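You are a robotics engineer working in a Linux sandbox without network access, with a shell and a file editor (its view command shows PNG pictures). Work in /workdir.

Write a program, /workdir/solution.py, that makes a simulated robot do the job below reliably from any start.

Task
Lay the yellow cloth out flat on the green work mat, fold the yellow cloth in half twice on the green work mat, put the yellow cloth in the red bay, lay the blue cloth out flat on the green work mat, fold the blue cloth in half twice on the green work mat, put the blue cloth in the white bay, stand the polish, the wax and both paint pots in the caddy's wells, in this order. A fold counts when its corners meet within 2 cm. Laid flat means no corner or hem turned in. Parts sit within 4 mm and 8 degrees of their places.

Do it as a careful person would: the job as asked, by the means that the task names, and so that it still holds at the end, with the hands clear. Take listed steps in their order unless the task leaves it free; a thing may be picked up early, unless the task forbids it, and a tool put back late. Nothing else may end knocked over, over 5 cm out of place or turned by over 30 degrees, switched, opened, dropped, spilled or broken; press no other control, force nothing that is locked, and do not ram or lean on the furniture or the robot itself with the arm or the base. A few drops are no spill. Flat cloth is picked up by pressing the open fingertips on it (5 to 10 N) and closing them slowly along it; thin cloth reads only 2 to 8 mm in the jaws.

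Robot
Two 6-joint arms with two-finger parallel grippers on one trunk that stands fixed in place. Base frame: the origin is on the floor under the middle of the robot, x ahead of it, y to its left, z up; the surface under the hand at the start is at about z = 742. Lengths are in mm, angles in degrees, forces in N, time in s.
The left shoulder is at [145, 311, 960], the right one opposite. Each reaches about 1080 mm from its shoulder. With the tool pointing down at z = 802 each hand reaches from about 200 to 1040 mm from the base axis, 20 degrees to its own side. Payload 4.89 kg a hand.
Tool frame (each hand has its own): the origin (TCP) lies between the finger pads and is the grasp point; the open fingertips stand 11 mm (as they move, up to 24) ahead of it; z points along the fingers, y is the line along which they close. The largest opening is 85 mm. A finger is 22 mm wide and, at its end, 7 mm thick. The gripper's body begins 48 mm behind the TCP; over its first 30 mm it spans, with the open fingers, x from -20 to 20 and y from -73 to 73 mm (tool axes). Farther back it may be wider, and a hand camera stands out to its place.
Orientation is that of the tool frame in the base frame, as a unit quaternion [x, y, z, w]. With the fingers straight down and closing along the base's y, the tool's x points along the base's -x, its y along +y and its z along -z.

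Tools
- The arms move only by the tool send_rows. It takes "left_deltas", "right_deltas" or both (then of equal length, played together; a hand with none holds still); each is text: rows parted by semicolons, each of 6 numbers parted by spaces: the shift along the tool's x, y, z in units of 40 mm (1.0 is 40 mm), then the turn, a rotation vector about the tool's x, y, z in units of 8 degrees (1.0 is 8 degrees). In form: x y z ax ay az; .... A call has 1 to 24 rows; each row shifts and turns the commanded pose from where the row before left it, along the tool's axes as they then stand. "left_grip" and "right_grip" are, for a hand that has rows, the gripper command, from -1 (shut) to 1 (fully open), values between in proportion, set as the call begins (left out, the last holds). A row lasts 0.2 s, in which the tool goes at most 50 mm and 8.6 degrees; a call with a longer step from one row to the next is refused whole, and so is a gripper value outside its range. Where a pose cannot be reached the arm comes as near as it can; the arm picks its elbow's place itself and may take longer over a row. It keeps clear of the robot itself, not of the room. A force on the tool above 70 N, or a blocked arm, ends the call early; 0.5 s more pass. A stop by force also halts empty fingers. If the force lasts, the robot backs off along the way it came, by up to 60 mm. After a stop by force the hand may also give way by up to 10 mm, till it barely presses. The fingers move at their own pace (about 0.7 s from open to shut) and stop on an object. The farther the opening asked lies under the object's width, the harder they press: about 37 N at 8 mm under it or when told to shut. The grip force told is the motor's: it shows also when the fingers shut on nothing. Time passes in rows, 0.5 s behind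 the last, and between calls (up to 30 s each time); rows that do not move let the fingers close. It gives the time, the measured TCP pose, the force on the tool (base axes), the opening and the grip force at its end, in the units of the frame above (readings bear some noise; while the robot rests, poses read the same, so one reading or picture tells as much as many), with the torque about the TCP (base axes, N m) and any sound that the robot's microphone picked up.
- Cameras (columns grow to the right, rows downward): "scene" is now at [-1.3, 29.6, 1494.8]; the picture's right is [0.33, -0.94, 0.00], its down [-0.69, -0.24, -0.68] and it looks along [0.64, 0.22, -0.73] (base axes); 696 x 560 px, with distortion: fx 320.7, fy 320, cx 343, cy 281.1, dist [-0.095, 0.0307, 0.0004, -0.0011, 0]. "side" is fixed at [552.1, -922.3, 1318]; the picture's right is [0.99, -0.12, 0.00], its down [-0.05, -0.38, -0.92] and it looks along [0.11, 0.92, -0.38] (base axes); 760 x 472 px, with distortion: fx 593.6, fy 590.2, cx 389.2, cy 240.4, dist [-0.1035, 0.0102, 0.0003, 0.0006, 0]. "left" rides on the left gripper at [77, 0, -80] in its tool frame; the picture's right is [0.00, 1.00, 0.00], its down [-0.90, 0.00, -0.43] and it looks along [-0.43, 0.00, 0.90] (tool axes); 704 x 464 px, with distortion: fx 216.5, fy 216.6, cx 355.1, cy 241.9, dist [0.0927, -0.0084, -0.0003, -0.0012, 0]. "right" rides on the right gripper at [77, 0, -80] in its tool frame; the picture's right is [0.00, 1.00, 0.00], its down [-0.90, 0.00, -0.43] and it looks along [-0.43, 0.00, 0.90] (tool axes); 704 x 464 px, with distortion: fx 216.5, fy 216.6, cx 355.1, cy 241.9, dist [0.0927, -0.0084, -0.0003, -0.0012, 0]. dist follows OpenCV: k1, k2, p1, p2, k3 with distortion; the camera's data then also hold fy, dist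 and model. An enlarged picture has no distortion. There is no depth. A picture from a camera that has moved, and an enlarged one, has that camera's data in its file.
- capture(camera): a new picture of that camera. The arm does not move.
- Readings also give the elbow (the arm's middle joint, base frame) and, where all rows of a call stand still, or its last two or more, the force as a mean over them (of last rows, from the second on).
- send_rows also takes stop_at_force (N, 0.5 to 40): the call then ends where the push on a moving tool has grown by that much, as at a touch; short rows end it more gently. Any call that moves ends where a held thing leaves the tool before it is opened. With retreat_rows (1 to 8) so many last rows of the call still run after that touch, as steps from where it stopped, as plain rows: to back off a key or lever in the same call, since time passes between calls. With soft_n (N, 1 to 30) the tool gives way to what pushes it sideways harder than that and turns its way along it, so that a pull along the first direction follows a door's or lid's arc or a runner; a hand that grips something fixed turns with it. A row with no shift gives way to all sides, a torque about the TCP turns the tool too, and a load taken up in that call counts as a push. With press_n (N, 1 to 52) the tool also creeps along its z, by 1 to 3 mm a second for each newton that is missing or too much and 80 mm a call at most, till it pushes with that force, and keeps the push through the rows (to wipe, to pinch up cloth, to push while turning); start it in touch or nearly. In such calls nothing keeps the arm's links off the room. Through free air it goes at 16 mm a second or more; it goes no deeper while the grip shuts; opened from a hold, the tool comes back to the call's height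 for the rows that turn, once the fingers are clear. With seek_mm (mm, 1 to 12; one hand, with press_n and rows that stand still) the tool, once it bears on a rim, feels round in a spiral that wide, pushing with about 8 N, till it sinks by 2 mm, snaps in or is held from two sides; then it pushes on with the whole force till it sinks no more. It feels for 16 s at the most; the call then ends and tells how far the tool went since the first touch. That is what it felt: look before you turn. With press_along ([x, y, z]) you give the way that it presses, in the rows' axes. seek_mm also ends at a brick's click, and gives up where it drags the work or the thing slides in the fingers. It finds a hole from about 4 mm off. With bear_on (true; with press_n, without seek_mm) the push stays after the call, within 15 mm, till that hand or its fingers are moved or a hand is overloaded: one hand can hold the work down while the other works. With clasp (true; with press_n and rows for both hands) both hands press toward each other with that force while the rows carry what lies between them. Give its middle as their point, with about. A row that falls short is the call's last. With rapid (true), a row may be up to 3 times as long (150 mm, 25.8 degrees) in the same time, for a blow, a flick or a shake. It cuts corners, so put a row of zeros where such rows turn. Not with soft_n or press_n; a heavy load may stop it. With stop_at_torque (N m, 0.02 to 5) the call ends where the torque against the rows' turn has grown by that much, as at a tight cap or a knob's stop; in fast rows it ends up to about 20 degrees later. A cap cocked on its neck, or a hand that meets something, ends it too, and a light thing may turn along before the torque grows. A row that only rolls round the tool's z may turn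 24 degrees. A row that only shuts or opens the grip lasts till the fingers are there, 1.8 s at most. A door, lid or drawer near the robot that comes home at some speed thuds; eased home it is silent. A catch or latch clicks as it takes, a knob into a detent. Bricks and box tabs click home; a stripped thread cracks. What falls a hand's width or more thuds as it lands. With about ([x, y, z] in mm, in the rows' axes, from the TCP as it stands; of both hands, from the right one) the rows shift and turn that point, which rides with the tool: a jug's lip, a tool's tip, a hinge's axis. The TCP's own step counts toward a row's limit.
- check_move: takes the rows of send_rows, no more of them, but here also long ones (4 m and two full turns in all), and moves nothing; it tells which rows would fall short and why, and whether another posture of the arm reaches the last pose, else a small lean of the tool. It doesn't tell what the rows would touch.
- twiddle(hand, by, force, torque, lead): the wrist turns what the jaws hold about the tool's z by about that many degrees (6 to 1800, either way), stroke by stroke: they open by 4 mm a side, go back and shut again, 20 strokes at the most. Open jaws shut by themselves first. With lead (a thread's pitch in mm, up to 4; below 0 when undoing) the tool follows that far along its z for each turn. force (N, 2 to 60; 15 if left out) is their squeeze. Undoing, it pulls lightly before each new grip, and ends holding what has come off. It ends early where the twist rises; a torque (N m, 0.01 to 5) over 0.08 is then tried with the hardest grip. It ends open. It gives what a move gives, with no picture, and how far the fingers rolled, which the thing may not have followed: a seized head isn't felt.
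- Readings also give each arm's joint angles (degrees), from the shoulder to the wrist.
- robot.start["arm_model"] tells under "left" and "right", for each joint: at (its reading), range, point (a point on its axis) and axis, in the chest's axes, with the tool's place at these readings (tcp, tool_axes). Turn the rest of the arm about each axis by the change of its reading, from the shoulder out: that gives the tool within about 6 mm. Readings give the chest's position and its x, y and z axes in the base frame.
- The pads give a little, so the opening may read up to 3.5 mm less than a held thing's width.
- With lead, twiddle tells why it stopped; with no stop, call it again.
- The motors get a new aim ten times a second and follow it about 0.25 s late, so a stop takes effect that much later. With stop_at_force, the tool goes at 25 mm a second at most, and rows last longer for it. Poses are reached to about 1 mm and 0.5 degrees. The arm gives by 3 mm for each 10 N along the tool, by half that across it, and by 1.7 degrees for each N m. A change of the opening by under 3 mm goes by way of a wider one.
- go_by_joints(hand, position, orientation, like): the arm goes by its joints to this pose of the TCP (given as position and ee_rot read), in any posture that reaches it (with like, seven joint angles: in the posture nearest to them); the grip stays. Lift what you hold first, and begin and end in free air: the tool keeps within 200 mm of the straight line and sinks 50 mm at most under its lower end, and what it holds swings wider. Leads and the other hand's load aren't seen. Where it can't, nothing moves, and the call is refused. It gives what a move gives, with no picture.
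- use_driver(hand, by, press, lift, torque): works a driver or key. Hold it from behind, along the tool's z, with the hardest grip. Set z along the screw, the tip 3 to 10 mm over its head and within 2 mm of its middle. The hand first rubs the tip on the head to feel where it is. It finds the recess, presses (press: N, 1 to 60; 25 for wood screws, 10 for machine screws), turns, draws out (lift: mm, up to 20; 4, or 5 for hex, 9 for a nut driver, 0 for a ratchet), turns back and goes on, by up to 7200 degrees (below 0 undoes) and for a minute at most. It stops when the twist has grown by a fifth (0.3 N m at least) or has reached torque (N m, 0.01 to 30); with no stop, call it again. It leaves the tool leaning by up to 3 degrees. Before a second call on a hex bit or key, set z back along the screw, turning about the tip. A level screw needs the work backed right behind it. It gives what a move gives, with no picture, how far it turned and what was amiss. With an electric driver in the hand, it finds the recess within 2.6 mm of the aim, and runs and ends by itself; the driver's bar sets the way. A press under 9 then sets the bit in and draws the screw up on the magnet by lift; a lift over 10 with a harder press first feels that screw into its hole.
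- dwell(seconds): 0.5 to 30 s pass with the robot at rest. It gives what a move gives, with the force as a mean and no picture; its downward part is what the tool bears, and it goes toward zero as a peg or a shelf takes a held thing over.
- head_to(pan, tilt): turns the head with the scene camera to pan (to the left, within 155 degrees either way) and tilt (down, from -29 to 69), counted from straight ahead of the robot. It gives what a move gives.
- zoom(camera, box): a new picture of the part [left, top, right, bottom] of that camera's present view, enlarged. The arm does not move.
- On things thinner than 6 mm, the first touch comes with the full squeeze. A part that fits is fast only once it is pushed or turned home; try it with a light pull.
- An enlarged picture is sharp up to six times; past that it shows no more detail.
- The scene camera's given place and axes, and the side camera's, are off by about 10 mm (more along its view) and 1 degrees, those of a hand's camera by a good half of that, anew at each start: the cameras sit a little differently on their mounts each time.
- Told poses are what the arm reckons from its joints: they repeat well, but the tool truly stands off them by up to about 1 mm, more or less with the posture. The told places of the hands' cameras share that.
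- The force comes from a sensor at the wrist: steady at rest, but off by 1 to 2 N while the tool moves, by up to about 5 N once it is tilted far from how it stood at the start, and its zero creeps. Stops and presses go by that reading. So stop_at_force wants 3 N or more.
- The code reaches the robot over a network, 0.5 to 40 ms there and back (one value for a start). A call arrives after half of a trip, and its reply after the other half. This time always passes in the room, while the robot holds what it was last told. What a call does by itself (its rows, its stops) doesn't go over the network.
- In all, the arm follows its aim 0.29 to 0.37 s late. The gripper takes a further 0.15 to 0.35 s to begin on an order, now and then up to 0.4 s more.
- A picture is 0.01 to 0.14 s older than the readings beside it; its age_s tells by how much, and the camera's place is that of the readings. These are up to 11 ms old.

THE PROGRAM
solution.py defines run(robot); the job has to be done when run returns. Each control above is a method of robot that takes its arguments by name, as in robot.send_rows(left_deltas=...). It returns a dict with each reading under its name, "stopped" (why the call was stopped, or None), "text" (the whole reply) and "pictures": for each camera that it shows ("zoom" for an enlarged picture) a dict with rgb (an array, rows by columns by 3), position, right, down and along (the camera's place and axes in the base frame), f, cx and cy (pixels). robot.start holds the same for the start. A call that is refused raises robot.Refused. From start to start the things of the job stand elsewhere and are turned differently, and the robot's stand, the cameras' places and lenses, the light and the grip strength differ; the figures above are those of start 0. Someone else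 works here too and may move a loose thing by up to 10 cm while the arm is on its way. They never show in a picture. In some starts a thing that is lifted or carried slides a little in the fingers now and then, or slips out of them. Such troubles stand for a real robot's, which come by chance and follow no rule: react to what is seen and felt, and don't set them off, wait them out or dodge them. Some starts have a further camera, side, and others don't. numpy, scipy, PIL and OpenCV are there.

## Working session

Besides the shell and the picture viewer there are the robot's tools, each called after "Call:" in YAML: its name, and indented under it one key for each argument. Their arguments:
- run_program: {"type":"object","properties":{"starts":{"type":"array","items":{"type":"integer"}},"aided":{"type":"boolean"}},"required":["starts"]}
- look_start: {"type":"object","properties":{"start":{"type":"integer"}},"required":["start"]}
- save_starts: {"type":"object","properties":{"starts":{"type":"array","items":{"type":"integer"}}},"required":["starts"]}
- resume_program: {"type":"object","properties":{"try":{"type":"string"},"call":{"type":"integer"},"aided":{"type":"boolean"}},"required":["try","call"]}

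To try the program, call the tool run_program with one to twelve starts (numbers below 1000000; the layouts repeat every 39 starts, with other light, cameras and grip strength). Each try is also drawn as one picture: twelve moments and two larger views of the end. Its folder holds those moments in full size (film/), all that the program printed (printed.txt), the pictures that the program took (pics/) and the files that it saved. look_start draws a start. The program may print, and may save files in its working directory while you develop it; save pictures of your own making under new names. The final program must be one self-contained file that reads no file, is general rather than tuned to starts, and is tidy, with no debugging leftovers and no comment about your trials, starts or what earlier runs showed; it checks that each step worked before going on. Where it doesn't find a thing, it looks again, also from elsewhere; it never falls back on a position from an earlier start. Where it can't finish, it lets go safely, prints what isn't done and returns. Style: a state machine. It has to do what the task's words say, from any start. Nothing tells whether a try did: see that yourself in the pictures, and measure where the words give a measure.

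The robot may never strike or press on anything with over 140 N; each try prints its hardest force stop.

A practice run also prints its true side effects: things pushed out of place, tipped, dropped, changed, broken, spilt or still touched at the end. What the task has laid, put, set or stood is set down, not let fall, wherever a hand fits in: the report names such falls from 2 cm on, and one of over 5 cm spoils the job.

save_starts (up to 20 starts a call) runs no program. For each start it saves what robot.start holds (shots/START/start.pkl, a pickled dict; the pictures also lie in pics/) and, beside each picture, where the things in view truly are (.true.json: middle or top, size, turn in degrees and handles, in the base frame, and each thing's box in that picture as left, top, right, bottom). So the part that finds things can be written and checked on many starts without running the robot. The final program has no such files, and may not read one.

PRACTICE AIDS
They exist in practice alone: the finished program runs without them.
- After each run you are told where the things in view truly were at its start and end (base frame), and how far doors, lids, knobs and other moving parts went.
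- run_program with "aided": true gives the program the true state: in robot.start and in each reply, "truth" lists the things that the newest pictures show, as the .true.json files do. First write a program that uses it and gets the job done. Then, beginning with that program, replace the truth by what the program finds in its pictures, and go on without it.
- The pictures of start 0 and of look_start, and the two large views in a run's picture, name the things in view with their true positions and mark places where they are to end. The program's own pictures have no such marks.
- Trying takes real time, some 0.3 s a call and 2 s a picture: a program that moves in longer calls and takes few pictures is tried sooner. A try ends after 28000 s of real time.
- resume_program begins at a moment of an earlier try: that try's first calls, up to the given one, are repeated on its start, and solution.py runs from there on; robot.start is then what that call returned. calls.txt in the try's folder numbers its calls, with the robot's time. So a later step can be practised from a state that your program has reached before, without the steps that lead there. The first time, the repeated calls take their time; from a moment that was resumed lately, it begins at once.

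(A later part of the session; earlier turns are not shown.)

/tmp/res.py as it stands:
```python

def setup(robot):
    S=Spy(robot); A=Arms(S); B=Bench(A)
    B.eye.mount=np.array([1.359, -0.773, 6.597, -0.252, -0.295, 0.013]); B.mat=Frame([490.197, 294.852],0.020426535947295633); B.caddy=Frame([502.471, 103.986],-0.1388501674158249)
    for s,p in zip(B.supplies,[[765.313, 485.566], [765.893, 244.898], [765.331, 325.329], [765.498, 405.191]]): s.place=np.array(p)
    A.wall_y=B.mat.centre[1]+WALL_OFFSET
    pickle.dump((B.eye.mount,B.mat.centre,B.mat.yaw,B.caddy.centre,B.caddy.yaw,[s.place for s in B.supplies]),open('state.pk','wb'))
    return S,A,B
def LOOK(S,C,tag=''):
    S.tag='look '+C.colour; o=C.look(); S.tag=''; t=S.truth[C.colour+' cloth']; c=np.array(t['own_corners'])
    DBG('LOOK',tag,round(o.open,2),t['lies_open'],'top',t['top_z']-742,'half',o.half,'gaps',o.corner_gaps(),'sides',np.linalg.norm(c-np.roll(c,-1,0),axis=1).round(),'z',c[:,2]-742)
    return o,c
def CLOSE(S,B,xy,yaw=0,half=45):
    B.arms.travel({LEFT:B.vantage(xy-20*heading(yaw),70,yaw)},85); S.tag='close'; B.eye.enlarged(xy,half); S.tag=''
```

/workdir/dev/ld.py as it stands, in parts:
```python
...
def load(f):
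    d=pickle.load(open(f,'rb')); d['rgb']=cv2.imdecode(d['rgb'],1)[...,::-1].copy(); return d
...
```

```bash
cd /workdir && cat src/b_survey.py src/c_things.py src/e_bench.py
```

```text
# ---------------------------------------------------------------- colours

HUES = {"red": (-18, 18, 0.45), "yellow": (38, 80, 0.5), "green": (100, 168, 0.14),
        "teal": (165, 200, 0.3), "blue": (184, 228, 0.34)}       # from, to, least saturation
MAT_COLOUR = np.array([0.74, 1.0, 0.86])


def colour_mask(rgb, colour, strictness=1.0):
    hue, saturation, value = cv2.split(cv2.cvtColor(rgb.astype(np.float32), cv2.COLOR_RGB2HSV))
    low, high, least = HUES[colour]
    return ((hue - low) % 360 < high - low) & (saturation > least * strictness) & (value > 25)


def balanced(rgb):
    """The picture without its colour cast, judged by the mat."""
    mat = rgb[colour_mask(rgb, "green")]
    if len(mat) < 2000:
        return rgb.astype(np.float32)
    seen = np.median(mat, axis=0)
    return (rgb * (MAT_COLOUR * seen[1] / seen)).astype(np.float32)


def grid(centre, half, pitch):
    """Plane points round a centre: rows go along x, columns along y."""
    half = np.broadcast_to(half, 2)
    axes = [c + pitch * np.arange(-int(h / pitch), int(h / pitch) + 1) for c, h in zip(centre, half)]
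    return np.stack(np.meshgrid(*axes, indexing="ij"), axis=-1)


def largest_patch(mask):
    count, labels, stats, _ = cv2.connectedComponentsWithStats(mask.astype(np.uint8))
    return labels == 1 + stats[1:, cv2.CC_STAT_AREA].argmax() if count > 1 else labels > 0


def peak(profiles):
    """Each row's highest value and its place, to a fraction of a sample."""
    at = np.clip(profiles.argmax(axis=1), 1, profiles.shape[1] - 2)
    a, b, c = (profiles[np.arange(len(profiles)), at + k] for k in (-1, 0, 1))
    return b, at + np.clip((c - a) / 2 / np.maximum(2 * b - a - c, 1e-9), -1, 1)


# ---------------------------------------------------------------- the mat

class Frame:
    """The place and turn of something that lies on the table."""

    def __init__(self, centre, yaw=0.0):
        self.centre, self.yaw = np.array(centre, float), float(yaw)

    def at(self, offsets):
        return self.centre + turned(offsets, self.yaw)

    def offsets(self, points):
        return turned(np.asarray(points, float) - self.centre, -self.yaw)


def find_mat(view):
    """The mat's rough place, from a picture of the whole table."""
    pitch = 5.0
    points = grid([700, 100], [650, 900], pitch)
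    top = view.sample(at_height(points, 0))
    found = (colour_mask(top, "green") | colour_mask(top, "red")).astype(np.float32)
    cover = cv2.blur(found, tuple((2 * MAT_HALF[::-1] / pitch).astype(int)),
                     borderType=cv2.BORDER_CONSTANT)
    if cover.max() < 0.4:
        return None
    return Frame(points[cover > 0.99 * cover.max()].mean(axis=0))


def mat_edge_pixels(view, mat, reach):
    """Pixels on the mat's edges, each with its edge's outward normal in the mat's frame."""
    steps = np.linspace(-reach - 8, reach + 8, int(2 * reach + 17))
    pixels, normals = [], []
    for normal in np.array([[1.0, 0], [-1, 0], [0, 1]]):
        along = np.linspace(-0.96, 0.96, 60)[:, None] * across(normal)
        lines = ((normal + along) * MAT_HALF)[:, None] + steps[:, None] * normal
        points = at_height(mat.at(lines), 0)
        rgb = view.sample(points).astype(np.float32)
        green = cv2.GaussianBlur(rgb[..., 1] - (rgb[..., 0] + rgb[..., 2]) / 2, (9, 1), 1.5)
        at = np.clip(peak(-np.gradient(green, axis=1))[1], 7, len(steps) - 8)
        rows, inner, outer = np.arange(len(at)), at.astype(int) - 6, at.astype(int) + 7
        is_mat, shown = colour_mask(rgb, "green"), view.shows(points)
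        good = (is_mat[rows, inner] & ~is_mat[rows, outer] & shown[rows, inner] & shown[rows, outer]
                & (np.abs(steps[0] + at) < reach))
        edge = lines[:, 0] + at[:, None] * normal
        pixels.append(view.pixels(at_height(mat.at(edge[good]), 0)))
        normals.append(np.tile(normal, (good.sum(), 1)))
    return np.concatenate(pixels), np.concatenate(normals)


def calibrate(pictures, mat):
    """Fits the hand camera's mount and the mat's frame to the mat's edges in several pictures.

    Returns both, and the share of the edge points that agree with them.
    """
    fit = np.r_[np.zeros(6), mat.centre, mat.yaw]
    for reach in (60, 25, 8, 5):
        edges = [mat_edge_pixels(View(p, fit[:6]), Frame(fit[6:8], fit[8]), reach) for p in pictures]

        def misses(x):
            frame = Frame(x[6:8], x[8])
            gaps = [((frame.offsets(View(p, x[:6]).ground(pixels)) - normals * MAT_HALF)
                     * normals).sum(axis=1) for p, (pixels, normals) in zip(pictures, edges)]
            return np.concatenate(gaps + [x[:3] / 4, x[3:6] / 0.5])

        fit = least_squares(misses, fit, loss="soft_l1" if reach > 10 else "cauchy",
                            f_scale=reach / 10).x
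    agreeing = np.abs(misses(fit)) < 1.5
    return fit[:6], Frame(fit[6:8], fit[8]), agreeing.sum() / max(len(agreeing), 200)


# ---------------------------------------------------------------- the caddy and its supplies

Kind = namedtuple("Kind", "name radius height lid grip band band_height")
POLISH = Kind("polish", 16.5, 88.0, 9.7, 30.0, "blue", 35.0)
WAX = Kind("wax", 22.0, 36.0, 22.0, 20.0, "green", 14.0)
POT = Kind("paint pot", 12.5, 40.0, 11.4, 20.0, "teal", 24.0)

CADDY_OFFSET = np.array([13.0, -192.0])         # where it usually stands in the mat's frame
CADDY_HALF = np.array([202.0, 88.0])
CADDY_TOP, CADDY_FLOOR = 20.0, 4.0
BAYS = {"yellow": np.array([-114.0, 0.0]), "blue": np.array([114.0, 0.0])}
BAY_HALF = 83.0
WELLS = ((POLISH, 58.5), (WAX, -56.3), (POT, -13.8), (POT, 19.1))


def ring_score(image, radius):
    """For each pixel, how well the image's edges follow a circle round it (1 at best)."""
    level = np.log(cv2.GaussianBlur(image.astype(np.float32), (0, 0), 0.8) + 20)
    slope = cv2.Sobel(level, -1, 1, 0) + 1j * cv2.Sobel(level, -1, 0, 1)
    field = (slope ** 2).sum(axis=-1) / ((np.abs(slope) ** 2).sum(axis=-1) + 0.25)
    span = np.arange(-int(radius) - 3, int(radius) + 4)
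    spot = span + 1j * span[:, None]
    ring = np.exp(-0.5 * (np.abs(spot) - radius) ** 2)
    kernel = ring / ring.sum() * np.exp(2j * np.angle(spot))
    return sum(cv2.filter2D(part(field).astype(np.float32), -1, part(kernel).astype(np.float32))
               for part in (np.real, np.imag))


def disc_mean(values, radius):
    disc = cv2.getStructuringElement(cv2.MORPH_ELLIPSE, (2 * int(radius) + 1,) * 2)
    return cv2.filter2D(values.astype(np.float32), -1, disc / disc.sum())


def supply_score(view, kind, points, pitch):
    """How well the picture fits such a thing standing at each point, and where it can tell."""
    tops = at_height(points, kind.height)
    top = view.sample(tops)
    _, saturation, value = cv2.split(cv2.cvtColor(top.astype(np.float32), cv2.COLOR_RGB2HSV))
    if kind.name == POLISH.name:
        lid_like = value < 55
    else:
        lid_like = (saturation < 0.3) & ~colour_mask(top, "green") & (value > 50)
    score = np.maximum(ring_score(top, kind.lid / pitch), 0) * disc_mean(lid_like, 0.85 * kind.lid / pitch)
    toward = view.place[:2] - points
    distance = np.linalg.norm(toward, axis=-1, keepdims=True) + 1e-6
    side = view.sample(at_height(points + kind.radius * toward / distance, kind.band_height))
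    banded = disc_mean(colour_mask(side, kind.band), 2 / pitch)
    aslant = np.clip(((distance[..., 0] - kind.radius) / (view.place[2] - MAT_Z) - 0.12) / 0.15, 0, 1)
    score *= 1 - 0.55 * aslant * (1 - np.minimum(2 * banded, 1))
    return score, disc_mean(view.shows(tops), kind.lid / pitch + 2) > 0.99


def summit(score, points, pitch):
    """The place of a score's highest hill."""
    near = np.linalg.norm(points - points.reshape(-1, 2)[score.argmax()], axis=-1) < 4 * pitch
    weight = np.maximum(score - 0.8 * score.max(), 0) * near
    return (points * weight[..., None]).sum(axis=(0, 1)) / weight.sum()


def find_supply(views, kind, centre, half, pitch, taken=()):
    """Where near the centre a thing of that kind stands, outside the taken (place, radius) discs."""
    points = grid(centre, np.add(half, kind.lid + 5), pitch)
    scores, shown = map(np.array, zip(*(supply_score(v, kind, points, pitch) for v in views)))
    score = (scores * shown).sum(axis=0) / np.maximum(shown.sum(axis=0), min(len(views), 2))
    for place, radius in taken:
        score[np.linalg.norm(points - place, axis=-1) < radius + 0.6 * kind.radius] = 0
    return summit(score, points, pitch) if score.max() > 0.25 else None


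def find_well(view, kind, near, half):
    """The mouth of the empty well for that kind."""
    pitch = 0.5
    points = grid(near, half + kind.radius + 5, pitch)
    score = ring_score(view.sample(at_height(points, CADDY_TOP - 1)), (kind.radius + 1) / pitch)
    score[np.linalg.norm(points - near, axis=-1) > half] = 0
    return summit(score, points, pitch) if score.max() > 0.2 else None


def find_caddy(view, near):
    """The frame of the caddy with its wells empty: roughly by the red bay, then by the wells."""
    points = grid(near.at(BAYS["yellow"]), 220, 2.0)
    red = colour_mask(view.sample(at_height(points, CADDY_TOP / 2)), "red")
    red = cv2.morphologyEx(red.astype(np.uint8), cv2.MORPH_OPEN, np.ones((3, 3))) > 0
    bay = largest_patch(disc_mean(red, 25) > 0.01) & red
    if bay.sum() < 300:
        return None
    centre, _, angle = cv2.minAreaRect(points[bay].astype(np.float32))
    yaw = near.yaw + wrap(angle - near.yaw, 90)
    rough = Frame(centre - turned(BAYS["yellow"], yaw), yaw)
    wells = [find_well(view, kind, rough.at([0, y]), 15) for kind, y in WELLS[:2]]
    if wells[0] is None or wells[1] is None:
        return None
    yaw = bearing(wells[0] - wells[1]) - 90
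    caddy = Frame(wells[0] - turned([0, WELLS[0][1]], yaw), yaw)
    return caddy if norm(caddy.at([0, WELLS[1][1]]) - wells[1]) < 4 else None


# ---------------------------------------------------------------- the bench and its supplies

class Supply:
    def __init__(self, kind, well_y):
        self.kind, self.well_y = kind, well_y
        self.place = None
        self.stowed = False


class Bench:
    """Knows where the mat, the caddy and the supplies are, and handles the supplies."""

    def __init__(self, arms):
        self.arms = arms
        self.eye = Eye(arms)
        self.mat = self.caddy = None
        self.supplies = [Supply(kind, y) for kind, y in WELLS]

    def vantage(self, xy, height, yaw=0.0):
        p = self.arms.leaned(LEFT, pose(xy, height, yaw))
        if p is None:
            raise Setback("no place to look from")
        return p

    def overviews(self):
        views = []
        for offset, height, yaw in (((30, 120), 320, 0), ((20, 90), 320, 75), ((120, 140), 220, 0),
                                    ((20, 40), 320, -75), ((0, -130), 200, -90)):
            self.arms.travel({LEFT: self.vantage(self.mat.at(offset), height, yaw), RIGHT: RIGHT_REST}, 85)
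            views.append(self.eye.whole())
        return views

    def survey(self):
        """Finds the mat, calibrates the camera on it, and finds the caddy and the supplies."""
        robot = self.arms.robot
        self.mat = find_mat(View(robot.capture(camera="scene")["pictures"]["scene"]))
        for pan in (15, 40, -15):
            if self.mat is None:
                self.arms.travel({RIGHT: RIGHT_REST})
                robot.head_to(pan=pan, tilt=50)
                self.mat = find_mat(View(robot.capture(camera="scene")["pictures"]["scene"]))
        if self.mat is None:
            raise Setback("the mat is not to be seen")
        pictures = [view.picture for view in self.overviews()]
        self.eye.mount, self.mat, agreement = calibrate(pictures, self.mat)
        if agreement < 0.7:
            raise Setback("the pictures of the mat disagree")
        self.arms.wall_y = self.mat.centre[1] + WALL_OFFSET
        views = [View(picture, self.eye.mount) for picture in pictures]
        self.locate_caddy(views[::-1], Frame(self.mat.at(CADDY_OFFSET), self.mat.yaw))
        self.locate_supplies(views)

    def locate_caddy(self, views, near):
        for view in views:
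            caddy = find_caddy(view, near)
            if caddy is not None:
                self.caddy = caddy
                return
        raise Setback("the caddy is not to be seen")

    def loose(self):
        """The supplies that are known to stand outside the caddy."""
        return [s for s in self.supplies if not s.stowed and s.place is not None]

    def locate_supplies(self, views):
        taken = [(self.caddy.at([0, y]), 35) for _, y in WELLS]
        for supply in self.supplies:
            if not supply.stowed:
                supply.place = find_supply(views, supply.kind, self.mat.at([90, 150]), (310, 300), 1.5, taken)
                if supply.place is not None:
                    taken.append((supply.place, supply.kind.radius))

    def level(self, xy):
        """The height of the surface there: the caddy's floor, the mat or the table."""
        if (np.abs(self.caddy.offsets(xy)) < CADDY_HALF).all():
            return CADDY_FLOOR
        return 0.0 if (np.abs(self.mat.offsets(xy)) < MAT_HALF).all() else -2.0

    def sight(self, kind, near, yaw, half=25):
        """Looks closely for such a thing standing near a place."""
        foot = self.level(near)
        top = foot + kind.height
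        self.arms.travel({LEFT: self.vantage(near, top + 80, yaw)}, 85)
        view = self.eye.enlarged(near, half + kind.lid + 12, top)
        lifted = kind._replace(height=top, band_height=kind.band_height + foot)
        return find_supply([view], lifted, near, half, 0.7)

    def grips(self, supply, goal=None):
        """The pose to take a supply with most room for the fingers, and the same at the goal."""
        others = [s for s in self.loose() if s is not supply]
        choices = []
        for yaw in range(-120, 91, 15):
            ends = [pose(xy, self.level(xy) + supply.kind.grip + lift, yaw)
                    for lift in (0, 55) for xy in (supply.place, supply.place if goal is None else goal)]
            ends = self.arms.pitched(LEFT, ends, 24)
            if ends is None:
                continue
            jaws = supply.place + np.outer([-1, 1], heading(yaw + 90)) * (supply.kind.radius + 28)
            gaps = [gap_to_segment(s.place, *jaws) - s.kind.radius for s in others]
            gaps.extend((np.abs(self.caddy.offsets(jaws)) - CADDY_HALF).max(axis=1))
            choices.append((min(gaps + [35]) - 0.6 * abs(ends[0][4]) - 0.02 * abs(yaw), ends[:2]))
        return max(choices, key=lambda choice: choice[0])[1] if choices else None

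    def take(self, supply, goal=None):
        """Grips a supply where a last look finds it; returns the poses that grips() gives."""
        kind = supply.kind
        ends = self.grips(supply, goal)
        if ends is None:
            raise Setback(f"the {kind.name} is out of reach")
        supply.place = self.sight(kind, supply.place, ends[0][3])
        if supply.place is None:
            raise Setback(f"the {kind.name} is no longer where it was")
        grip = np.r_[supply.place, ends[0][2:]]
        self.arms.move(LEFT, raised(grip, kind.height - kind.grip + 10), opening=2 * kind.radius + 22)
        if self.arms.feel(LEFT, grip, 5, 5):
            raise Setback(f"the fingers met something beside the {kind.name}")
        self.arms.stay([LEFT], 2, opening=2 * kind.radius - 10)
        if not self.holds(kind):
            raise Setback(f"the fingers missed the {kind.name}")
        return grip, ends[1]

    def holds(self, kind):
        return abs(self.arms.width(LEFT) + 1 - 2 * kind.radius) < 4

    def carry_height(self, supply, start, goal):
        """How high a supply's foot must be to pass over what stands along a straight way."""
        tops = [s.kind.height for s in self.loose() if s is not supply
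                and gap_to_segment(s.place, start, goal) < s.kind.radius + supply.kind.radius + 24]
        way = np.linspace(start, goal, 30)
        if (np.abs(self.caddy.offsets(way)) < CADDY_HALF + supply.kind.radius + 15).all(axis=1).any():
            tops.append(CADDY_TOP + 14)
        return max(tops, default=0) + 8

    def let_go(self, kind):
        self.arms.stay([LEFT], 2, opening=2 * kind.radius + 14)
        self.arms.move(LEFT, raised(self.arms.pose(LEFT), kind.height - kind.grip + 12), step=20)

    def in_the_way(self):
        return [s for s in self.loose() if self.mat.offsets(s.place)[0] - s.kind.radius < WORK_FAR]

    def set_down(self, supply, offsets):
        """Stands a supply at the first of these places on the mat that is free and in reach."""
        spot = next((p for p in self.mat.at(offsets)
                     if all(norm(s.place - p) > 72 for s in self.loose() if s is not supply)
                     and self.arms.pitched(LEFT, [pose(p, 80)], 16) and self.grips(supply, p)), None)
        if spot is None:
            raise Setback(f"no room for the {supply.kind.name}")
        grip, goal = self.take(supply, spot)
        lift = self.carry_height(supply, supply.place, spot)
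        supply.place = None
        self.arms.follow([{LEFT: raised(grip, lift), "step": 20}, {LEFT: raised(goal, lift)},
                          {LEFT: raised(goal, 5), "step": 20}], step=30)
        self.arms.feel(LEFT, raised(goal, -1), 2, 4)
        at = self.arms.pose(LEFT)
        self.let_go(supply.kind)
        supply.place = self.sight(supply.kind, spot, goal[3])
        if supply.place is None:
            raise Setback(f"the {supply.kind.name} does not stand where it was put")
        aside = turned(supply.place - at[:2], -goal[3])
        DBG('  e', aside, goal[3:5])
        if norm(aside) < 4:
            self.eye.mount[0] -= 0.4 * aside[1]

    def park(self, supply):
        """Stands a supply behind the part of the mat that the cloths need."""
        def cost(offset):
            spot = self.mat.at(offset)
            return 2 * self.carry_height(supply, supply.place, spot) + 0.1 * norm(spot - supply.place) - offset[0]

        self.set_down(supply, sorted(itertools.product((275, 255, 240, 225), range(-130, 191, 80)), key=cost))

    def stow(self, supply):
        """Stands a supply in its well."""
        arms, kind, yaw = self.arms, supply.kind, self.caddy.yaw + 90
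        gate = self.caddy.at([75, CADDY_HALF[1] + 70])
        upright = self.grips(supply)
        if upright is None or upright[0][4]:
            self.set_down(supply, self.mat.offsets(gate) + [[0, 0], [0, 80], [-80, 0], [-80, 80]])
        well = self.caddy.at([0, supply.well_y])
        arms.travel({LEFT: self.vantage(well, CADDY_TOP + 80, yaw)}, 85)
        well = find_well(self.eye.enlarged(well, 45, CADDY_TOP), kind, well, 12)
        if well is None:
            raise Setback(f"the well for the {kind.name} is not to be seen")
        self.caddy.centre += well - self.caddy.at([0, supply.well_y])
        grip = self.take(supply)[0]
        ahead = (grip - arms.pose(LEFT))[:2] @ heading(grip[3])
        low = kind.grip + self.carry_height(supply, grip[:2], gate)
        high = max(low, kind.grip + CADDY_TOP + 20)
        supply.place = None
        arms.follow([{LEFT: pose(grip, low, grip[3]), "step": 20}, {LEFT: pose(gate, low, grip[3])},
                     {LEFT: pose(gate, low, yaw)}, {LEFT: pose(gate, high, yaw)},
                     {LEFT: pose(self.caddy.at([75, supply.well_y]), high, yaw)},
                     {LEFT: pose(well, high, yaw)}], step=35)
        self.insert(kind, pose(well - ahead * heading(yaw), kind.grip + CADDY_FLOOR, yaw))
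        self.let_go(kind)
        seen = self.sight(kind, well, yaw, 6)
        DBG('  seen', None if seen is None else seen - well)
        if seen is None or norm(seen - well) > 4:
            raise Setback(f"the {kind.name} does not stand in its well")
        supply.stowed = True

    def insert(self, kind, seated):
        """Lowers the held supply into a well, trying places round about while it meets the rim."""
        tries = [(1.8 * (i + j % 2 / 2), 1.5 * j) for i in range(-4, 5) for j in range(-1, 2)]
        for offset in sorted(tries, key=lambda o: np.hypot(o[0], 1.5 * o[1])):
            goal = shifted(seated, turned(offset, seated[3]))
            self.arms.move(LEFT, raised(goal, CADDY_TOP + 3), step=10)
            self.arms.feel(LEFT, goal, 2.5, 5)
            DBG('  ins', self.arms.pose(LEFT) - seated, self.arms.force(LEFT))
            if self.arms.pose(LEFT)[2] < seated[2] + 9:
                return
            self.arms.move(LEFT, raised(self.arms.pose(LEFT), 4), step=10, rest=0)
        raise Setback(f"the {kind.name} does not go into its well")
```

```bash
cd /workdir && cat dev/dbg.py dev/mk.sh dev/res.py dev/e8.py dev/e9.py dev/sol.py dev/looks.py dev/tagged.py dev/ed.py; ls runs/013_start12 | head -50
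```

```text
import pickle, time
np.set_printoptions(suppress=True, precision=1, linewidth=200)
class Spy:
    """dev wrapper: counts calls, keeps truth, saves pictures"""
    def __init__(s, robot):
        SPY.append(s); s._r=robot; s.start=robot.start; s.Refused=robot.Refused; s.calls=0; s.truth={}; s.last=dict(robot.start); s.pots=[]
        s._note(robot.start,'start')
        if 'left_position' not in s.start:
            s.start=dict(s.dwell(seconds=0.5))
    def _note(s,rep,name):
        s.last.update(rep)
        T=rep.get('truth') or []
        for t in T: s.truth[t['name']]=t
        if T: s.pots=[t for t in T if t['name']=='paint pot'] or s.pots
        for c,p in (rep.get('pictures') or {}).items():
            d=dict(p); d['rgb']=cv2.imencode('.png',np.ascontiguousarray(p['rgb'][...,::-1]))[1]
            d['truth']=dict(s.truth); d['pots']=s.pots; d['tag']=getattr(s,'tag','') if 'tag' in s.__dict__ else ''
            d['readings']={k:v for k,v in s.last.items() if k.startswith(('left_','right_','time'))}
            pickle.dump(d,open(f'c{s.calls:04d}_{c}.pkl','wb'))
    def __getattr__(s,n):
        f=getattr(s._r,n)
        def g(**kw):
            rep=f(**kw); s.calls+=1; s._note(rep,n)
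            if n=='send_rows':
                x=[l for l in rep['text'].split('\n') if l and not l.startswith(('left_','right_','chest','head','time')) and 'joints allow' not in l and 'as was asked' not in l]
                if x: DBG('      TEXT',x)
            return rep
        return g
    def st(s,h,tag=''):
        L=s.last; print(tag,'c',s.calls,'t',L['time_s'],h[0],L[h+'_position'],'F',L[h+'_wrist_force'],'w',L[h+'_width'])
    def cl(s,n='yellow cloth',tag=''):
        t=s.truth[n]; print('   ',tag,'c',s.calls,np.array(t['own_corners']).astype(int).tolist(),t['lies_open'],t['top_z']); return np.array(t['own_corners'])
LOG=open('log.txt','w')
SPY=[]
def DBG(*a):
    s=SPY[0] if SPY else None
    print(f'[{s.calls} {s.last["time_s"]:.0f}s]' if s else '',*a,file=LOG,flush=True)
#!/bin/bash
cd /workdir; cat src/*.py dev/dbg.py "$@" > solution.py; python3 -m pyflakes solution.py 2>/dev/null | head; python3 -c "import ast;ast.parse(open('/workdir/solution.py').read())"; date
import sys,pickle,numpy as np
st=pickle.load(open(f'/workdir/runs/{sys.argv[1]}/state.pk','rb'))
L=lambda v:None if v is None else np.round(v,3).tolist()
open('/tmp/res.py','w').write(f'''
def setup(robot):
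    S=Spy(robot); A=Arms(S); B=Bench(A)
    B.eye.mount=np.array({L(st[0])}); B.mat=Frame({L(st[1])},{st[2]}); B.caddy=Frame({L(st[3])},{st[4]})
    for s,p in zip(B.supplies,{[L(p) for p in st[5]]}): s.place=np.array(p)
    A.wall_y=B.mat.centre[1]+WALL_OFFSET
    pickle.dump((B.eye.mount,B.mat.centre,B.mat.yaw,B.caddy.centre,B.caddy.yaw,[s.place for s in B.supplies]),open('state.pk','wb'))
    return S,A,B
def LOOK(S,C,tag=''):
    S.tag='look '+C.colour; o=C.look(); S.tag=''; t=S.truth[C.colour+' cloth']; c=np.array(t['own_corners'])
    DBG('LOOK',tag,round(o.open,2),t['lies_open'],'top',t['top_z']-742,'half',o.half,'gaps',o.corner_gaps(),'sides',np.linalg.norm(c-np.roll(c,-1,0),axis=1).round(),'z',c[:,2]-742)
    return o,c
def CLOSE(S,B,xy,yaw=0,half=45):
    B.arms.travel({{LEFT:B.vantage(xy-20*heading(yaw),70,yaw)}},85); S.tag='close'; B.eye.enlarged(xy,half); S.tag=''
''')
def safe_release(A):
    hs=[h for h in HANDS if A.pose(h)[2]<330 and A.width(h)<60]
    if hs: A.stay(hs,3,opening=max(A.width(h) for h in hs)+22)
def park_all(S,A,B):
    fails=0
    while fails<5:
        try:
            if any(s.place is None and not s.stowed for s in B.supplies): B.locate_supplies(B.overviews()); DBG('relocated',[s.place for s in B.supplies])
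            todo=sorted(B.in_the_way(),key=lambda s:(s.kind is not POLISH,-s.place[0]))
            if not todo: break
            B.park(todo[0])
        except Setback as e:
            fails+=1; DBG('SETBACK',e,A.pose(LEFT),A.width(LEFT)); A.stay([LEFT],2,opening=min(85,A.width(LEFT)+15))
def run(robot):
    S=Spy(robot); A=Arms(S); B=Bench(A)
    B.survey(); park_all(S,A,B)
    pickle.dump((B.eye.mount,B.mat.centre,B.mat.yaw,B.caddy.centre,B.caddy.yaw,[s.place for s in B.supplies]),open('state.pk','wb'))
    C=Cloth(B,'yellow'); n=0
    for it in range(9):
        try:
            S.tag='look'
            o=C.look() if it else None
            if o is None or B.mat.offsets(o.frame.centre)[1]>300:
                o=C.look((-60,340),190,300); g=C.choose_point(np.array([0,-1.])); DBG('fetch',g); C.trail(g); continue
            DBG('LOOK',round(o.open,2),S.truth['yellow cloth']['lies_open'],S.truth['yellow cloth']['top_z'],o.half,o.corner_gaps())
            if o.open>0.93: break
            g=C.choose_pair()
            if g is None: g=C.choose_point(np.array([0,-1.])); DBG('trail',g); C.trail(g)
            else: DBG('spread',g[LEFT],g[RIGHT]); C.spread(g)
        except Setback as e:
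            DBG('SETBACK',e,*[(A.pose(h),A.width(h)) for h in HANDS]); safe_release(A)
def run(robot):
    S,A,B=setup(robot); C=Cloth(B,'yellow')
    c=np.array(S.truth['yellow cloth']['own_corners']); ctr=c[:,:2].mean(0)
    d=unit(c[1,:2]-ctr); yaw=bearing(d)-90; start=c[1,:2]-35*d
    for back in (40,120):
        ph=A.pitched(RIGHT,[pose(ctr-back*d,h,65) for h in (8,60)])
        t=time.time(); r=S.check_move(**A._deltas({RIGHT:[A.aims[RIGHT],ph[1],ph[0]],LEFT:[A.aims[LEFT],pose(start,60,yaw),pose(start,8,yaw)]})); DBG(r,time.time()-t)
    A.travel({RIGHT:ph[1],LEFT:pose(start,60,yaw)},0); A.follow([{RIGHT:ph[0],LEFT:pose(start,8,yaw)}],step=20)
    A.stay([RIGHT],4,press_n=10,bear_on=True); DBG('hold',A.pose(RIGHT),A.force(RIGHT))
    A.stay([LEFT],3,press_n=3); DBG('touch',A.pose(LEFT),A.force(LEFT))
    A.move(LEFT,shifted(A.aims[LEFT],75*d),step=8,press_n=3); DBG('wiped',A.pose(LEFT),A.force(LEFT),A.force(RIGHT))
    o,c=LOOK(S,C,'wiped'); CLOSE(S,B,c[1,:2])
import glob,sys
sys.path.insert(0,'/workdir/dev')
exec(''.join(open(f).read() for f in sorted(glob.glob('/workdir/src/*.py'))))
from ld import *
from montage import montage
import os,pickle,json,time
np.set_printoptions(suppress=True, precision=1, linewidth=200)
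def runs(p): return sorted([r for r in os.listdir('/workdir/runs') if r.startswith(p)],key=lambda r:(r[:3],int(r.split('start')[1].split('_')[0])))
def truth0(n):
    T={};pots=[]
    for f in glob.glob(f'/workdir/shots/{n%39}/pics/*.true.json'):
        J=json.load(open(f)); J=J if isinstance(J,list) else J.get('things',J)
        for t in J:
            T[t['name']]=t
            if t['name']=='paint pot' and t['centre'] not in [p['centre'] for p in pots]: pots.append(t)
    T['pots']=pots
    return T
def draw_outline(view,colour,centre,half=230,truth=None,scale=1.0,height=2.0):
    g=grid(centre,half,1/scale); im=view.sample(at_height(g,height))[...,::-1].copy()
    P=lambda q:(int(round((q[1]-g[0,0,1])*scale)),int(round((q[0]-g[0,0,0])*scale)))
    rim=cloth_rim(view,colour,centre,half+60,Frame(np.add(truth['green work mat']['top'][:2],CADDY_OFFSET)),height); o=None
    if rim is not None:
        o=Outline(rim)
        for v in o.vertices:
            cv2.line(im,P(v.place-3*v.inward),P(v.place-12*v.inward),(0,0,255),1)
            cv2.putText(im,f'{v.corner*9.9:.0f}',P(v.place-20*v.inward+[4,-5]),0,.4,(255,255,255),1)
    if truth:
        for c in truth[colour+' cloth']['own_corners']: cv2.circle(im,P(c),4,(255,0,255),1)
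    return im,o
exec(open('/workdir/dev/sol.py').read())
# usage: looks.py prefix cols scale [first last]
ims=[];lab=[]
cols,scale=int(sys.argv[2]),float(sys.argv[3]); lo,hi=(int(sys.argv[4]),int(sys.argv[5])) if len(sys.argv)>4 else (0,9999)
for r in [r for p in sys.argv[1].split(',') for r in ([p] if os.path.isdir('/workdir/runs/'+p) else runs(p))]:
    st=pickle.load(open(f'/workdir/runs/{r}/state.pk','rb'))
    for f in sorted(glob.glob(f'/workdir/runs/{r}/c*zoom.pkl')):
        d=load(f); c=int(f[-13:-9])
        if not d['tag'].startswith('look') or not lo<=c<=hi: continue
        col='blue' if 'blue' in d['tag'] else 'yellow'; t=d['truth'].get(col+' cloth')
        T=d['truth'] if t else {'green work mat':{'top':list(st[1])},col+' cloth':{'own_corners':[]}}
        v=View(d,st[0]); ctr=t['centre'][:2] if t else v.ground(v.size/2)
        if not t:
            rim=cloth_rim(v,col,ctr,330,Frame(st[3],st[4]))
            if rim is not None: ctr=(rim.max(0)+rim.min(0))/2
        im,o=draw_outline(v,col,ctr,int(os.environ.get('HALF',190)),T,scale)
        ims.append(im); lab.append(f"s{r.split('start')[1]} c{c} {t['lies_open'] if t else ''} {o and o.open or 0:.2f}")
cv2.imwrite('/tmp/m.png',montage(ims,cols,1,lab)); print(len(ims))
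exec(open('/workdir/dev/sol.py').read())
r,cols,scale=sys.argv[1],int(sys.argv[2]),float(sys.argv[3]); lo,hi=(int(sys.argv[4]),int(sys.argv[5])) if len(sys.argv)>4 else (3,9999)
ims=[];lab=[]
for f in sorted(glob.glob(f'/workdir/runs/{r}*/c*.pkl')):
    d=load(f); c=int(f.split('/c')[-1][:4])
    if lo<=c<=hi and (len(sys.argv)<7 or d['tag'].startswith(sys.argv[6])): ims.append(d['rgb'][...,::-1]); lab.append(f"c{c} {d['tag']}")
cv2.imwrite('/tmp/m.png',montage(ims,cols,scale,lab)); print(len(ims))
def sub(f,a,b,n=1):
    f='/workdir/src/'+f if not f.startswith('/') else f
    s=open(f).read(); assert a in s,(f,a); open(f,'w').write(s.replace(a,b,n))
def between(f,a,b,new):
    f='/workdir/src/'+f if not f.startswith('/') else f
    s=open(f).read(); i=s.index(a); j=s.index(b,i+1) if b else len(s); open(f,'w').write(s[:i]+new+s[j:])
c0000_left.pkl
c0000_right.pkl
c0000_scene.pkl
c0000_side.pkl
c0001_left.pkl
c0002_scene.pkl
c0004_left.pkl
c0006_left.pkl
c0008_left.pkl
c0010_left.pkl
c0012_left.pkl
c0014_zoom.pkl
c0023_zoom.pkl
c0025_zoom.pkl
c0035_zoom.pkl
c0037_zoom.pkl
c0047_zoom.pkl
c0049_zoom.pkl
c0059_zoom.pkl
c0061_zoom.pkl
c0072_zoom.pkl
c0093_zoom.pkl
c0110_zoom.pkl
calls.txt
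film
film.png
log.txt
pics
printed.txt
solution.py
state.pk
```

View /workdir/start0/pics/000_scene.png

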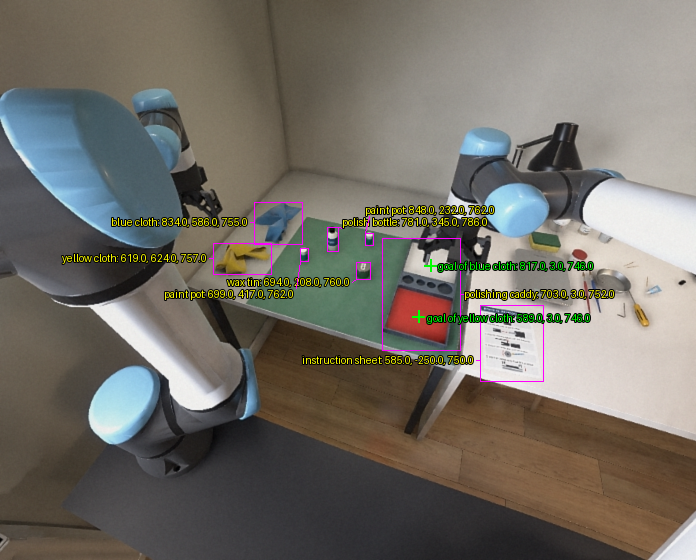

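```bash
cd /workdir && python3 - <<'E'
import json,glob
J=json.load(open(glob.glob('shots/12/pics/*scene*.true.json')[0]))
J=J if isinstance(J,list) else J.get('things',J)
for t in J: print(json.dumps(t)[:900])
E
cat runs/013_start12/log.txt | tail -30; sed -n '/def run/,$p' runs/014_start12/solution.py; cat runs/014_start12/log.txt runs/015_start12/log.txt; cat runs/013_start12/printed.txt | tail -20
```

```text
{"name": "yellow cloth", "centre": [425.0, 711.0, 754.0], "corners": [[548.0, 722.0, 744.0], [379.0, 789.0, 741.0], [357.0, 722.0, 752.0], [444.0, 616.0, 741.0]], "top_z": 791.0, "own_corners": [[379.0, 789.0, 741.0], [395.0, 702.0, 741.0], [444.0, 616.0, 741.0], [548.0, 722.0, 744.0]], "lies_open": 0.32, "box": [250, 209, 263, 244]}
{"name": "green work mat", "top": [490.0, 295.0, 742.0], "size": [610.0, 446.0], "yaw": -90.0}
{"name": "red bay", "top": [389.0, 103.0, 746.0], "size": [166.0, 166.0], "yaw": -90.0}
{"name": "blue cloth", "centre": [694.0, 679.0, 755.0], "corners": [[799.0, 720.0, 742.0], [679.0, 782.0, 745.0], [584.0, 675.0, 750.0], [820.0, 611.0, 741.0]], "top_z": 802.0, "own_corners": [[597.0, 716.0, 749.0], [680.0, 655.0, 741.0], [820.0, 611.0, 741.0], [679.0, 782.0, 745.0]], "lies_open": 0.38, "box": [265, 170, 326, 206]}
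{"name": "white bay", "top": [617.0, 103.0, 746.0], "size": [166.0, 166.0], "yaw": -90.0}
{"name": "polish bottle", "centre": [427.0, 443.0, 786.0], "size": [33.0, 33.0, 88.0], "yaw": 62.0, "tilt": 0, "foot_top_z": [742.0, 830.0], "box": [294, 244, 308, 271]}
{"name": "wax tin", "centre": [425.0, 355.0, 760.0], "size": [44.0, 44.0, 36.0], "yaw": 136.0, "tilt": 0, "foot_top_z": [742.0, 778.0], "box": [319, 266, 336, 286]}
{"name": "paint pot", "centre": [649.0, 417.0, 762.0], "size": [25.0, 25.0, 40.0], "yaw": -49.0, "tilt": 0, "foot_top_z": [742.0, 782.0], "box": [346, 212, 354, 226]}
{"name": "paint pot", "centre": [522.0, 295.0, 762.0], "size": [25.0, 25.0, 40.0], "yaw": -166.0, "tilt": 0, "foot_top_z": [742.0, 782.0], "box": [360, 254, 369, 269]}
{"name": "polishing caddy", "centre": [503.0, 103.0, 752.0], "size": [176.0, 404.0, 20.0], "yaw": -90.0, "tilt": 0, "foot_top_z": [742.0, 762.0], "box": [358, 235, 479, 379]}
{"name": "instruction sheet", "centre": [385.0, -150.0, 750.0], "corners": [[497.0, -213.0, 750.0], [482.0, -66.0, 750.0], [273.0, -87.0, 750.0], [288.0, -235.0, 750.0]], "top_z": 751.0, "own_corners": [[273.0, -87.0, 750.0], [288.0, -235.0, 750.0], [497.0, -213.0, 750.0], [482.0, -66.0, 750.0]], "lies_open": 1.0, "box": [462, 331, 541, 441]}
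[23 37s]   e [ 0.9 -0.1] [-45.   0.]
[35 52s]   e [ 0.4 -0.1] [0. 0.]
[47 69s]   e [0.1 0.3] [0. 0.]
[59 87s]   e [ 0.5 -0.5] [0. 0.]
[61 90s] fetch [429.  628.2   0.  -32.8   0.    0. ]
[64 96s]    press (np.float64(-0.8), array([-0.7, -0.6,  9.6]))
[65 102s]    shut (4.4, array([-0.3,  0.3,  7.3]))
[72 122s] LOOK 0.4 0.39 772.0 [ 57.7 147.8] [51.4 28.7 29.  28.2]
[72 122s] spread [430.1 597.8   0.   -4.5   0.    0. ] [466.9 338.9   0.  179.7   0.    0. ]
[75 129s]    press (np.float64(1.3), array([-1.4, -0.3,  9.6])) (np.float64(-0.1), array([-1.7, -0.5,  7.4]))
[76 131s]    shut (2.4, array([-1.4,  0.7,  9.3])) (1.7, array([0.9, 1.7, 6.6]))
[77 136s]    aloft 253.518556817403 (2.4, array([ 0.5,  0.2, -0.9]), array([ 0.4, -0.6, -2.7,  0.2,  0.3,  0.1])) (1.4, array([-0.3,  0.5, -1.3]), array([-1.8, -0.4, -3.8, -0.1, -0.1, -0.1]))
[87 151s]    taut 304.4629110134632 (2.4, array([ 0. , -9.1, -0.7])) (1.7, array([-0.9,  9.6, -1.5]))
[89 159s]    laid 140 (2.7, array([-1.8,  1.1,  8.5]), array([628.1, 501.2,   8.5, -89.4,  18.7, -30.8])) (1.4, array([-0.4,  1.1, -1.2]), array([630.7, 230.2,  17.2,  89.9,  24.5,  30. ]))
[93 168s] LOOK 0.58 0.54 771.0 [ 93.9 162.8] [114.9   2.3  16.  100.1]
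[93 168s] spread [473.3 381.7   0.  -81.9   0.    0. ] [632.6 226.2   0.  188.9   0.    0. ]
[96 176s]    press (np.float64(0.0), array([-0.2,  1.1,  7.3])) (np.float64(0.8), array([-1.2, -1.1,  6.9]))
[97 178s]    shut (2.0, array([ 4.1, -1.7,  6.7])) (1.7, array([-3.4,  1.2,  8.8]))
[98 184s]    aloft 214.54573547495716 (2.0, array([ 0.3,  0.4, -0.3]), array([ 1.1, -0.5, -1.8,  0.4,  0.2, -0.5])) (1.7, array([ 0.2, -0.4, -1.2]), array([ 0.4,  2. , -4. , -0.1, -0.3,  0.1]))
[104 191s]    taut 225.321801216117 (2.0, array([ 0. , -2.7, -0.1])) (1.7, array([-0.6,  2.5, -1.3]))
[106 198s]    laid 140 (2.0, array([-0.3,  0.3, -1.3]), array([626.3, 453. ,  10.6, -89.4,  16.9, -30.7])) (1.7, array([-0.8,  0.4, -1.4]), array([629.9, 241.9,  16.3,  89.7,  25.2,  30.5]))
[110 206s] LOOK 0.99 0.94 752.0 [127.8 131.7] [17.3  6.7 26.2  3. ]
def run(robot):
    S,A,B=setup(robot); C=Cloth(B,'yellow')
    o,c=LOOK(S,C); ctr=c[:,:2].mean(0)
    CLOSE(S,B,c[1,:2]); CLOSE(S,B,c[0,:2])
    # right holds, left wipes far-left corner
    d=unit(c[1,:2]-ctr); hold=ctr-40*d
    ph=A.pitched(RIGHT,[pose(hold,h,65) for h in (8,60)]); yaw=bearing(d)-90
    start=c[1,:2]-35*d
    A.travel({RIGHT:ph[1],LEFT:pose(start,60,yaw)},0); A.follow([{RIGHT:ph[0],LEFT:pose(start,8,yaw)}],step=20)
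    A.stay([RIGHT],4,press_n=10,bear_on=True); DBG('hold',A.pose(RIGHT),A.force(RIGHT))
    A.stay([LEFT],3,press_n=3); DBG('touch',A.pose(LEFT),A.force(LEFT))
    A.move(LEFT,shifted(A.aims[LEFT],75*d),step=8,press_n=3); DBG('wiped',A.pose(LEFT),A.force(LEFT),A.force(RIGHT))
    o,c=LOOK(S,C,'wiped'); CLOSE(S,B,c[1,:2])
    # fold 1: near corners (2 left, 3 right) onto far (1, 0)
    g={};tg={}
    for h,a,b,oth in ((LEFT,2,1,3),(RIGHT,3,0,2)):
        f=unit(c[b,:2]-c[a,:2]); s=unit(c[oth,:2]-c[a,:2])
        g[h]=pose(c[a,:2]+16*f+13*s,0,bearing(f)-90*OUTWARD[h]); tg[h]=c[b,:2]+13*s
    g={h:A.pitched(h,[p,raised(p,60)])[0] for h,p in g.items()}
    C.pinch(g,opening=28)
    st=[]
    for share,hh,tr in ((0.02,25,0),(0.15,70,0),(0.35,100,0),(0.5,105,0.2),(0.7,85,0.6),(0.88,45,1),(1,14,1)):
        P={}
        for h in HANDS:
            f=unit(tg[h]-g[h][:2]); e=tg[h]-24*f
            P[h]=pose(g[h][:2]+share*(e-g[h][:2]),hh,g[h][3],g[h][4]*(1-share)+share*(0 if h==LEFT else 20),-tr*30*OUTWARD[h])
        st.append(C.station(P,18))
    A.follow(st); DBG('over',*[(A.width(h),A.force(h)) for h in HANDS])
    S.tag='held'; B.eye.whole()
    A.stay(HANDS,3,opening=30); B.eye.whole(); S.tag=''
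    C.let_go(HANDS)
    o,c=LOOK(S,C,'fold1'); DBG(c)
    CLOSE(S,B,c[1,:2]); CLOSE(S,B,c[0,:2])
[3 207s] LOOK  0.99 0.94 top 10.0 half [127.9 131.9] gaps [17.4  6.9 26.5  3.1] sides [227. 233. 246. 246.] z [ 1. 10.  4.  1.]
[10 219s] hold [467.3 301.9 109.9  64.4  -0.1  -0.1] [ 0.3 -0.4  0.6]
[11 220s] touch [609.7 412.6  96.5 -46.8   0.3  -0. ] [ 0.3 -0.5 -1.1]
[12 223s] wiped [668.9 459.6  82.  -46.8   0.3  -0. ] [-0.7 -0.6 -0.6] [ 0.1 -0.4  0. ]
[14 226s] LOOK wiped 0.99 0.94 top 10.0 half [127.9 131.8] gaps [16.9  6.8 26.8  3. ] sides [227. 233. 246. 246.] z [ 1. 10.  4.  1.]
[19 236s]    press (np.float64(1.0), array([1.8, 0.4, 7.1])) (np.float64(1.1), array([-0.1, -1.3,  6.7]))
[20 242s]    shut (0.0, array([-1.1,  0.1, -0.2])) (2.0, array([-1.1, -2.7,  7.8]))
[2 206s] {'stopped': None, 'text': 'right hand would fall short: row 1, 2 (row 1: the arm would meet the other arm; short by 30.0 mm and 0.0 degrees; another posture of the arm reaches the last pose)', 'right hand would fall short': 'row 1, 2 (row 1: the arm would meet the other arm; short by 30.0 mm and 0.0 degrees; another posture of the arm reaches the last pose)', 'truth': [{'name': 'yellow cloth', 'centre': [522.0, 366.0, 744.0], 'corners': [[637.0, 475.0, 743.0], [409.0, 505.0, 746.0], [392.0, 260.0, 743.0], [636.0, 227.0, 743.0]], 'top_z': 752.0, 'own_corners': [[636.0, 227.0, 743.0], [636.0, 454.0, 752.0], [409.0, 505.0, 746.0], [392.0, 260.0, 743.0]], 'lies_open': 0.94}, {'name': 'green work mat', 'top': [490.0, 295.0, 742.0], 'size': [610.0, 446.0], 'yaw': -90.0}, {'name': 'red bay', 'top': [389.0, 103.0, 746.0], 'size': [166.0, 166.0], 'yaw': -90.0}, {'name': 'blue cloth', 'centre': [694.0, 679.0, 755.0], 'corners': [[799.0, 720.0, 742.0], [679.0, 782.0, 745.0], [584.0, 675.0, 750.0], [820.0, 611.0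, 741.0]], 'top_z': 802.0, 'own_corners': [[597.0, 716.0, 749.0], [680.0, 655.0, 741.0], [820.0, 611.0, 741.0], [679.0, 782.0, 745.0]], 'lies_open': 0.38}, {'name': 'white bay', 'top': [617.0, 103.0, 746.0], 'size': [166.0, 166.0], 'yaw': -90.0}, {'name': 'polish bottle', 'centre': [765.0, 485.0, 784.0], 'size': [33.0, 33.0, 88.0], 'yaw': 62.0, 'tilt': 0, 'foot_top_z': [740.0, 828.0]}, {'name': 'wax tin', 'centre': [766.0, 245.0, 758.0], 'size': [44.0, 44.0, 36.0], 'yaw': 136.0, 'tilt': 0, 'foot_top_z': [740.0, 776.0]}, {'name': 'paint pot', 'centre': [766.0, 405.0, 760.0], 'size': [25.0, 25.0, 40.0], 'yaw': -49.0, 'tilt': 0, 'foot_top_z': [740.0, 780.0]}, {'name': 'paint pot', 'centre': [766.0, 325.0, 760.0], 'size': [25.0, 25.0, 40.0], 'yaw': -166.0, 'tilt': 0, 'foot_top_z': [740.0, 780.0]}, {'name': 'instruction sheet', 'centre': [385.0, -150.0, 750.0], 'corners': [[497.0, -213.0, 750.0], [482.0, -66.0, 750.0], [273.0, -87.0, 750.0], [288.0, -235.0, 750.0]], 'top_z': 751.0, 'own_corners': [[273.0, -87.0, 750.0], [288.0, -235.0, 750.0], [497.0, -213.0, 750.0], [482.0, -66.0, 750.0]], 'lies_open': 1.0}, {'name': 'polishing caddy', 'centre': [503.0, 103.0, 752.0], 'size': [176.0, 404.0, 20.0], 'yaw': -90.0, 'tilt': 0, 'foot_top_z': [742.0, 762.0]}], 'pictures': {}} 0.5265164375305176
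[3 206s] {'stopped': None, 'text': 'every row is in reach', 'every row is in reach': '', 'truth': [{'name': 'yellow cloth', 'centre': [522.0, 366.0, 744.0], 'corners': [[637.0, 475.0, 743.0], [409.0, 505.0, 746.0], [392.0, 260.0, 743.0], [636.0, 227.0, 743.0]], 'top_z': 752.0, 'own_corners': [[636.0, 227.0, 743.0], [636.0, 454.0, 752.0], [409.0, 505.0, 746.0], [392.0, 260.0, 743.0]], 'lies_open': 0.94}, {'name': 'green work mat', 'top': [490.0, 295.0, 742.0], 'size': [610.0, 446.0], 'yaw': -90.0}, {'name': 'red bay', 'top': [389.0, 103.0, 746.0], 'size': [166.0, 166.0], 'yaw': -90.0}, {'name': 'blue cloth', 'centre': [694.0, 679.0, 755.0], 'corners': [[799.0, 720.0, 742.0], [679.0, 782.0, 745.0], [584.0, 675.0, 750.0], [820.0, 611.0, 741.0]], 'top_z': 802.0, 'own_corners': [[597.0, 716.0, 749.0], [680.0, 655.0, 741.0], [820.0, 611.0, 741.0], [679.0, 782.0, 745.0]], 'lies_open': 0.38}, {'name': 'white bay', 'top': [617.0, 103.0, 746.0], 'size': [166.0, 166.0], 'yaw': -90.0}, {'name': 'polish bottle', 'centre': [765.0, 485.0, 784.0], 'size': [33.0, 33.0, 88.0], 'yaw': 62.0, 'tilt': 0, 'foot_top_z': [740.0, 828.0]}, {'name': 'wax tin', 'centre': [766.0, 245.0, 758.0], 'size': [44.0, 44.0, 36.0], 'yaw': 136.0, 'tilt': 0, 'foot_top_z': [740.0, 776.0]}, {'name': 'paint pot', 'centre': [766.0, 405.0, 760.0], 'size': [25.0, 25.0, 40.0], 'yaw': -49.0, 'tilt': 0, 'foot_top_z': [740.0, 780.0]}, {'name': 'paint pot', 'centre': [766.0, 325.0, 760.0], 'size': [25.0, 25.0, 40.0], 'yaw': -166.0, 'tilt': 0, 'foot_top_z': [740.0, 780.0]}, {'name': 'instruction sheet', 'centre': [385.0, -150.0, 750.0], 'corners': [[497.0, -213.0, 750.0], [482.0, -66.0, 750.0], [273.0, -87.0, 750.0], [288.0, -235.0, 750.0]], 'top_z': 751.0, 'own_corners': [[273.0, -87.0, 750.0], [288.0, -235.0, 750.0], [497.0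, -213.0, 750.0], [482.0, -66.0, 750.0]], 'lies_open': 1.0}, {'name': 'polishing caddy', 'centre': [503.0, 103.0, 752.0], 'size': [176.0, 404.0, 20.0], 'yaw': -90.0, 'tilt': 0, 'foot_top_z': [742.0, 762.0]}], 'pictures': {}} 0.16649150848388672
[6 212s] hold [423.3 288.1   1.2  65.1  -0.    0. ] [-2.  -3.2 12.1]
[7 213s] touch [608.9 431.4   4.8 -51.4   0.4   0. ] [-0.1 -0.4 -0.1]
[8 216s] wiped [669.  477.4   1.3 -51.4   0.3  -0.1] [-3.7 -2.2  1.8] [-0.1 -0.8  9.3]
[10 219s] LOOK wiped 0.88 0.87 top 13.0 half [125.3 125.6] gaps [ 3.1 10.8 13.8 26.1] sides [228. 226. 234. 238.] z [ 1. 10.  5.  1.]
```

```bash
cd /workdir && python3 dev/looks.py 013 6 0.62
```

```text
30
```

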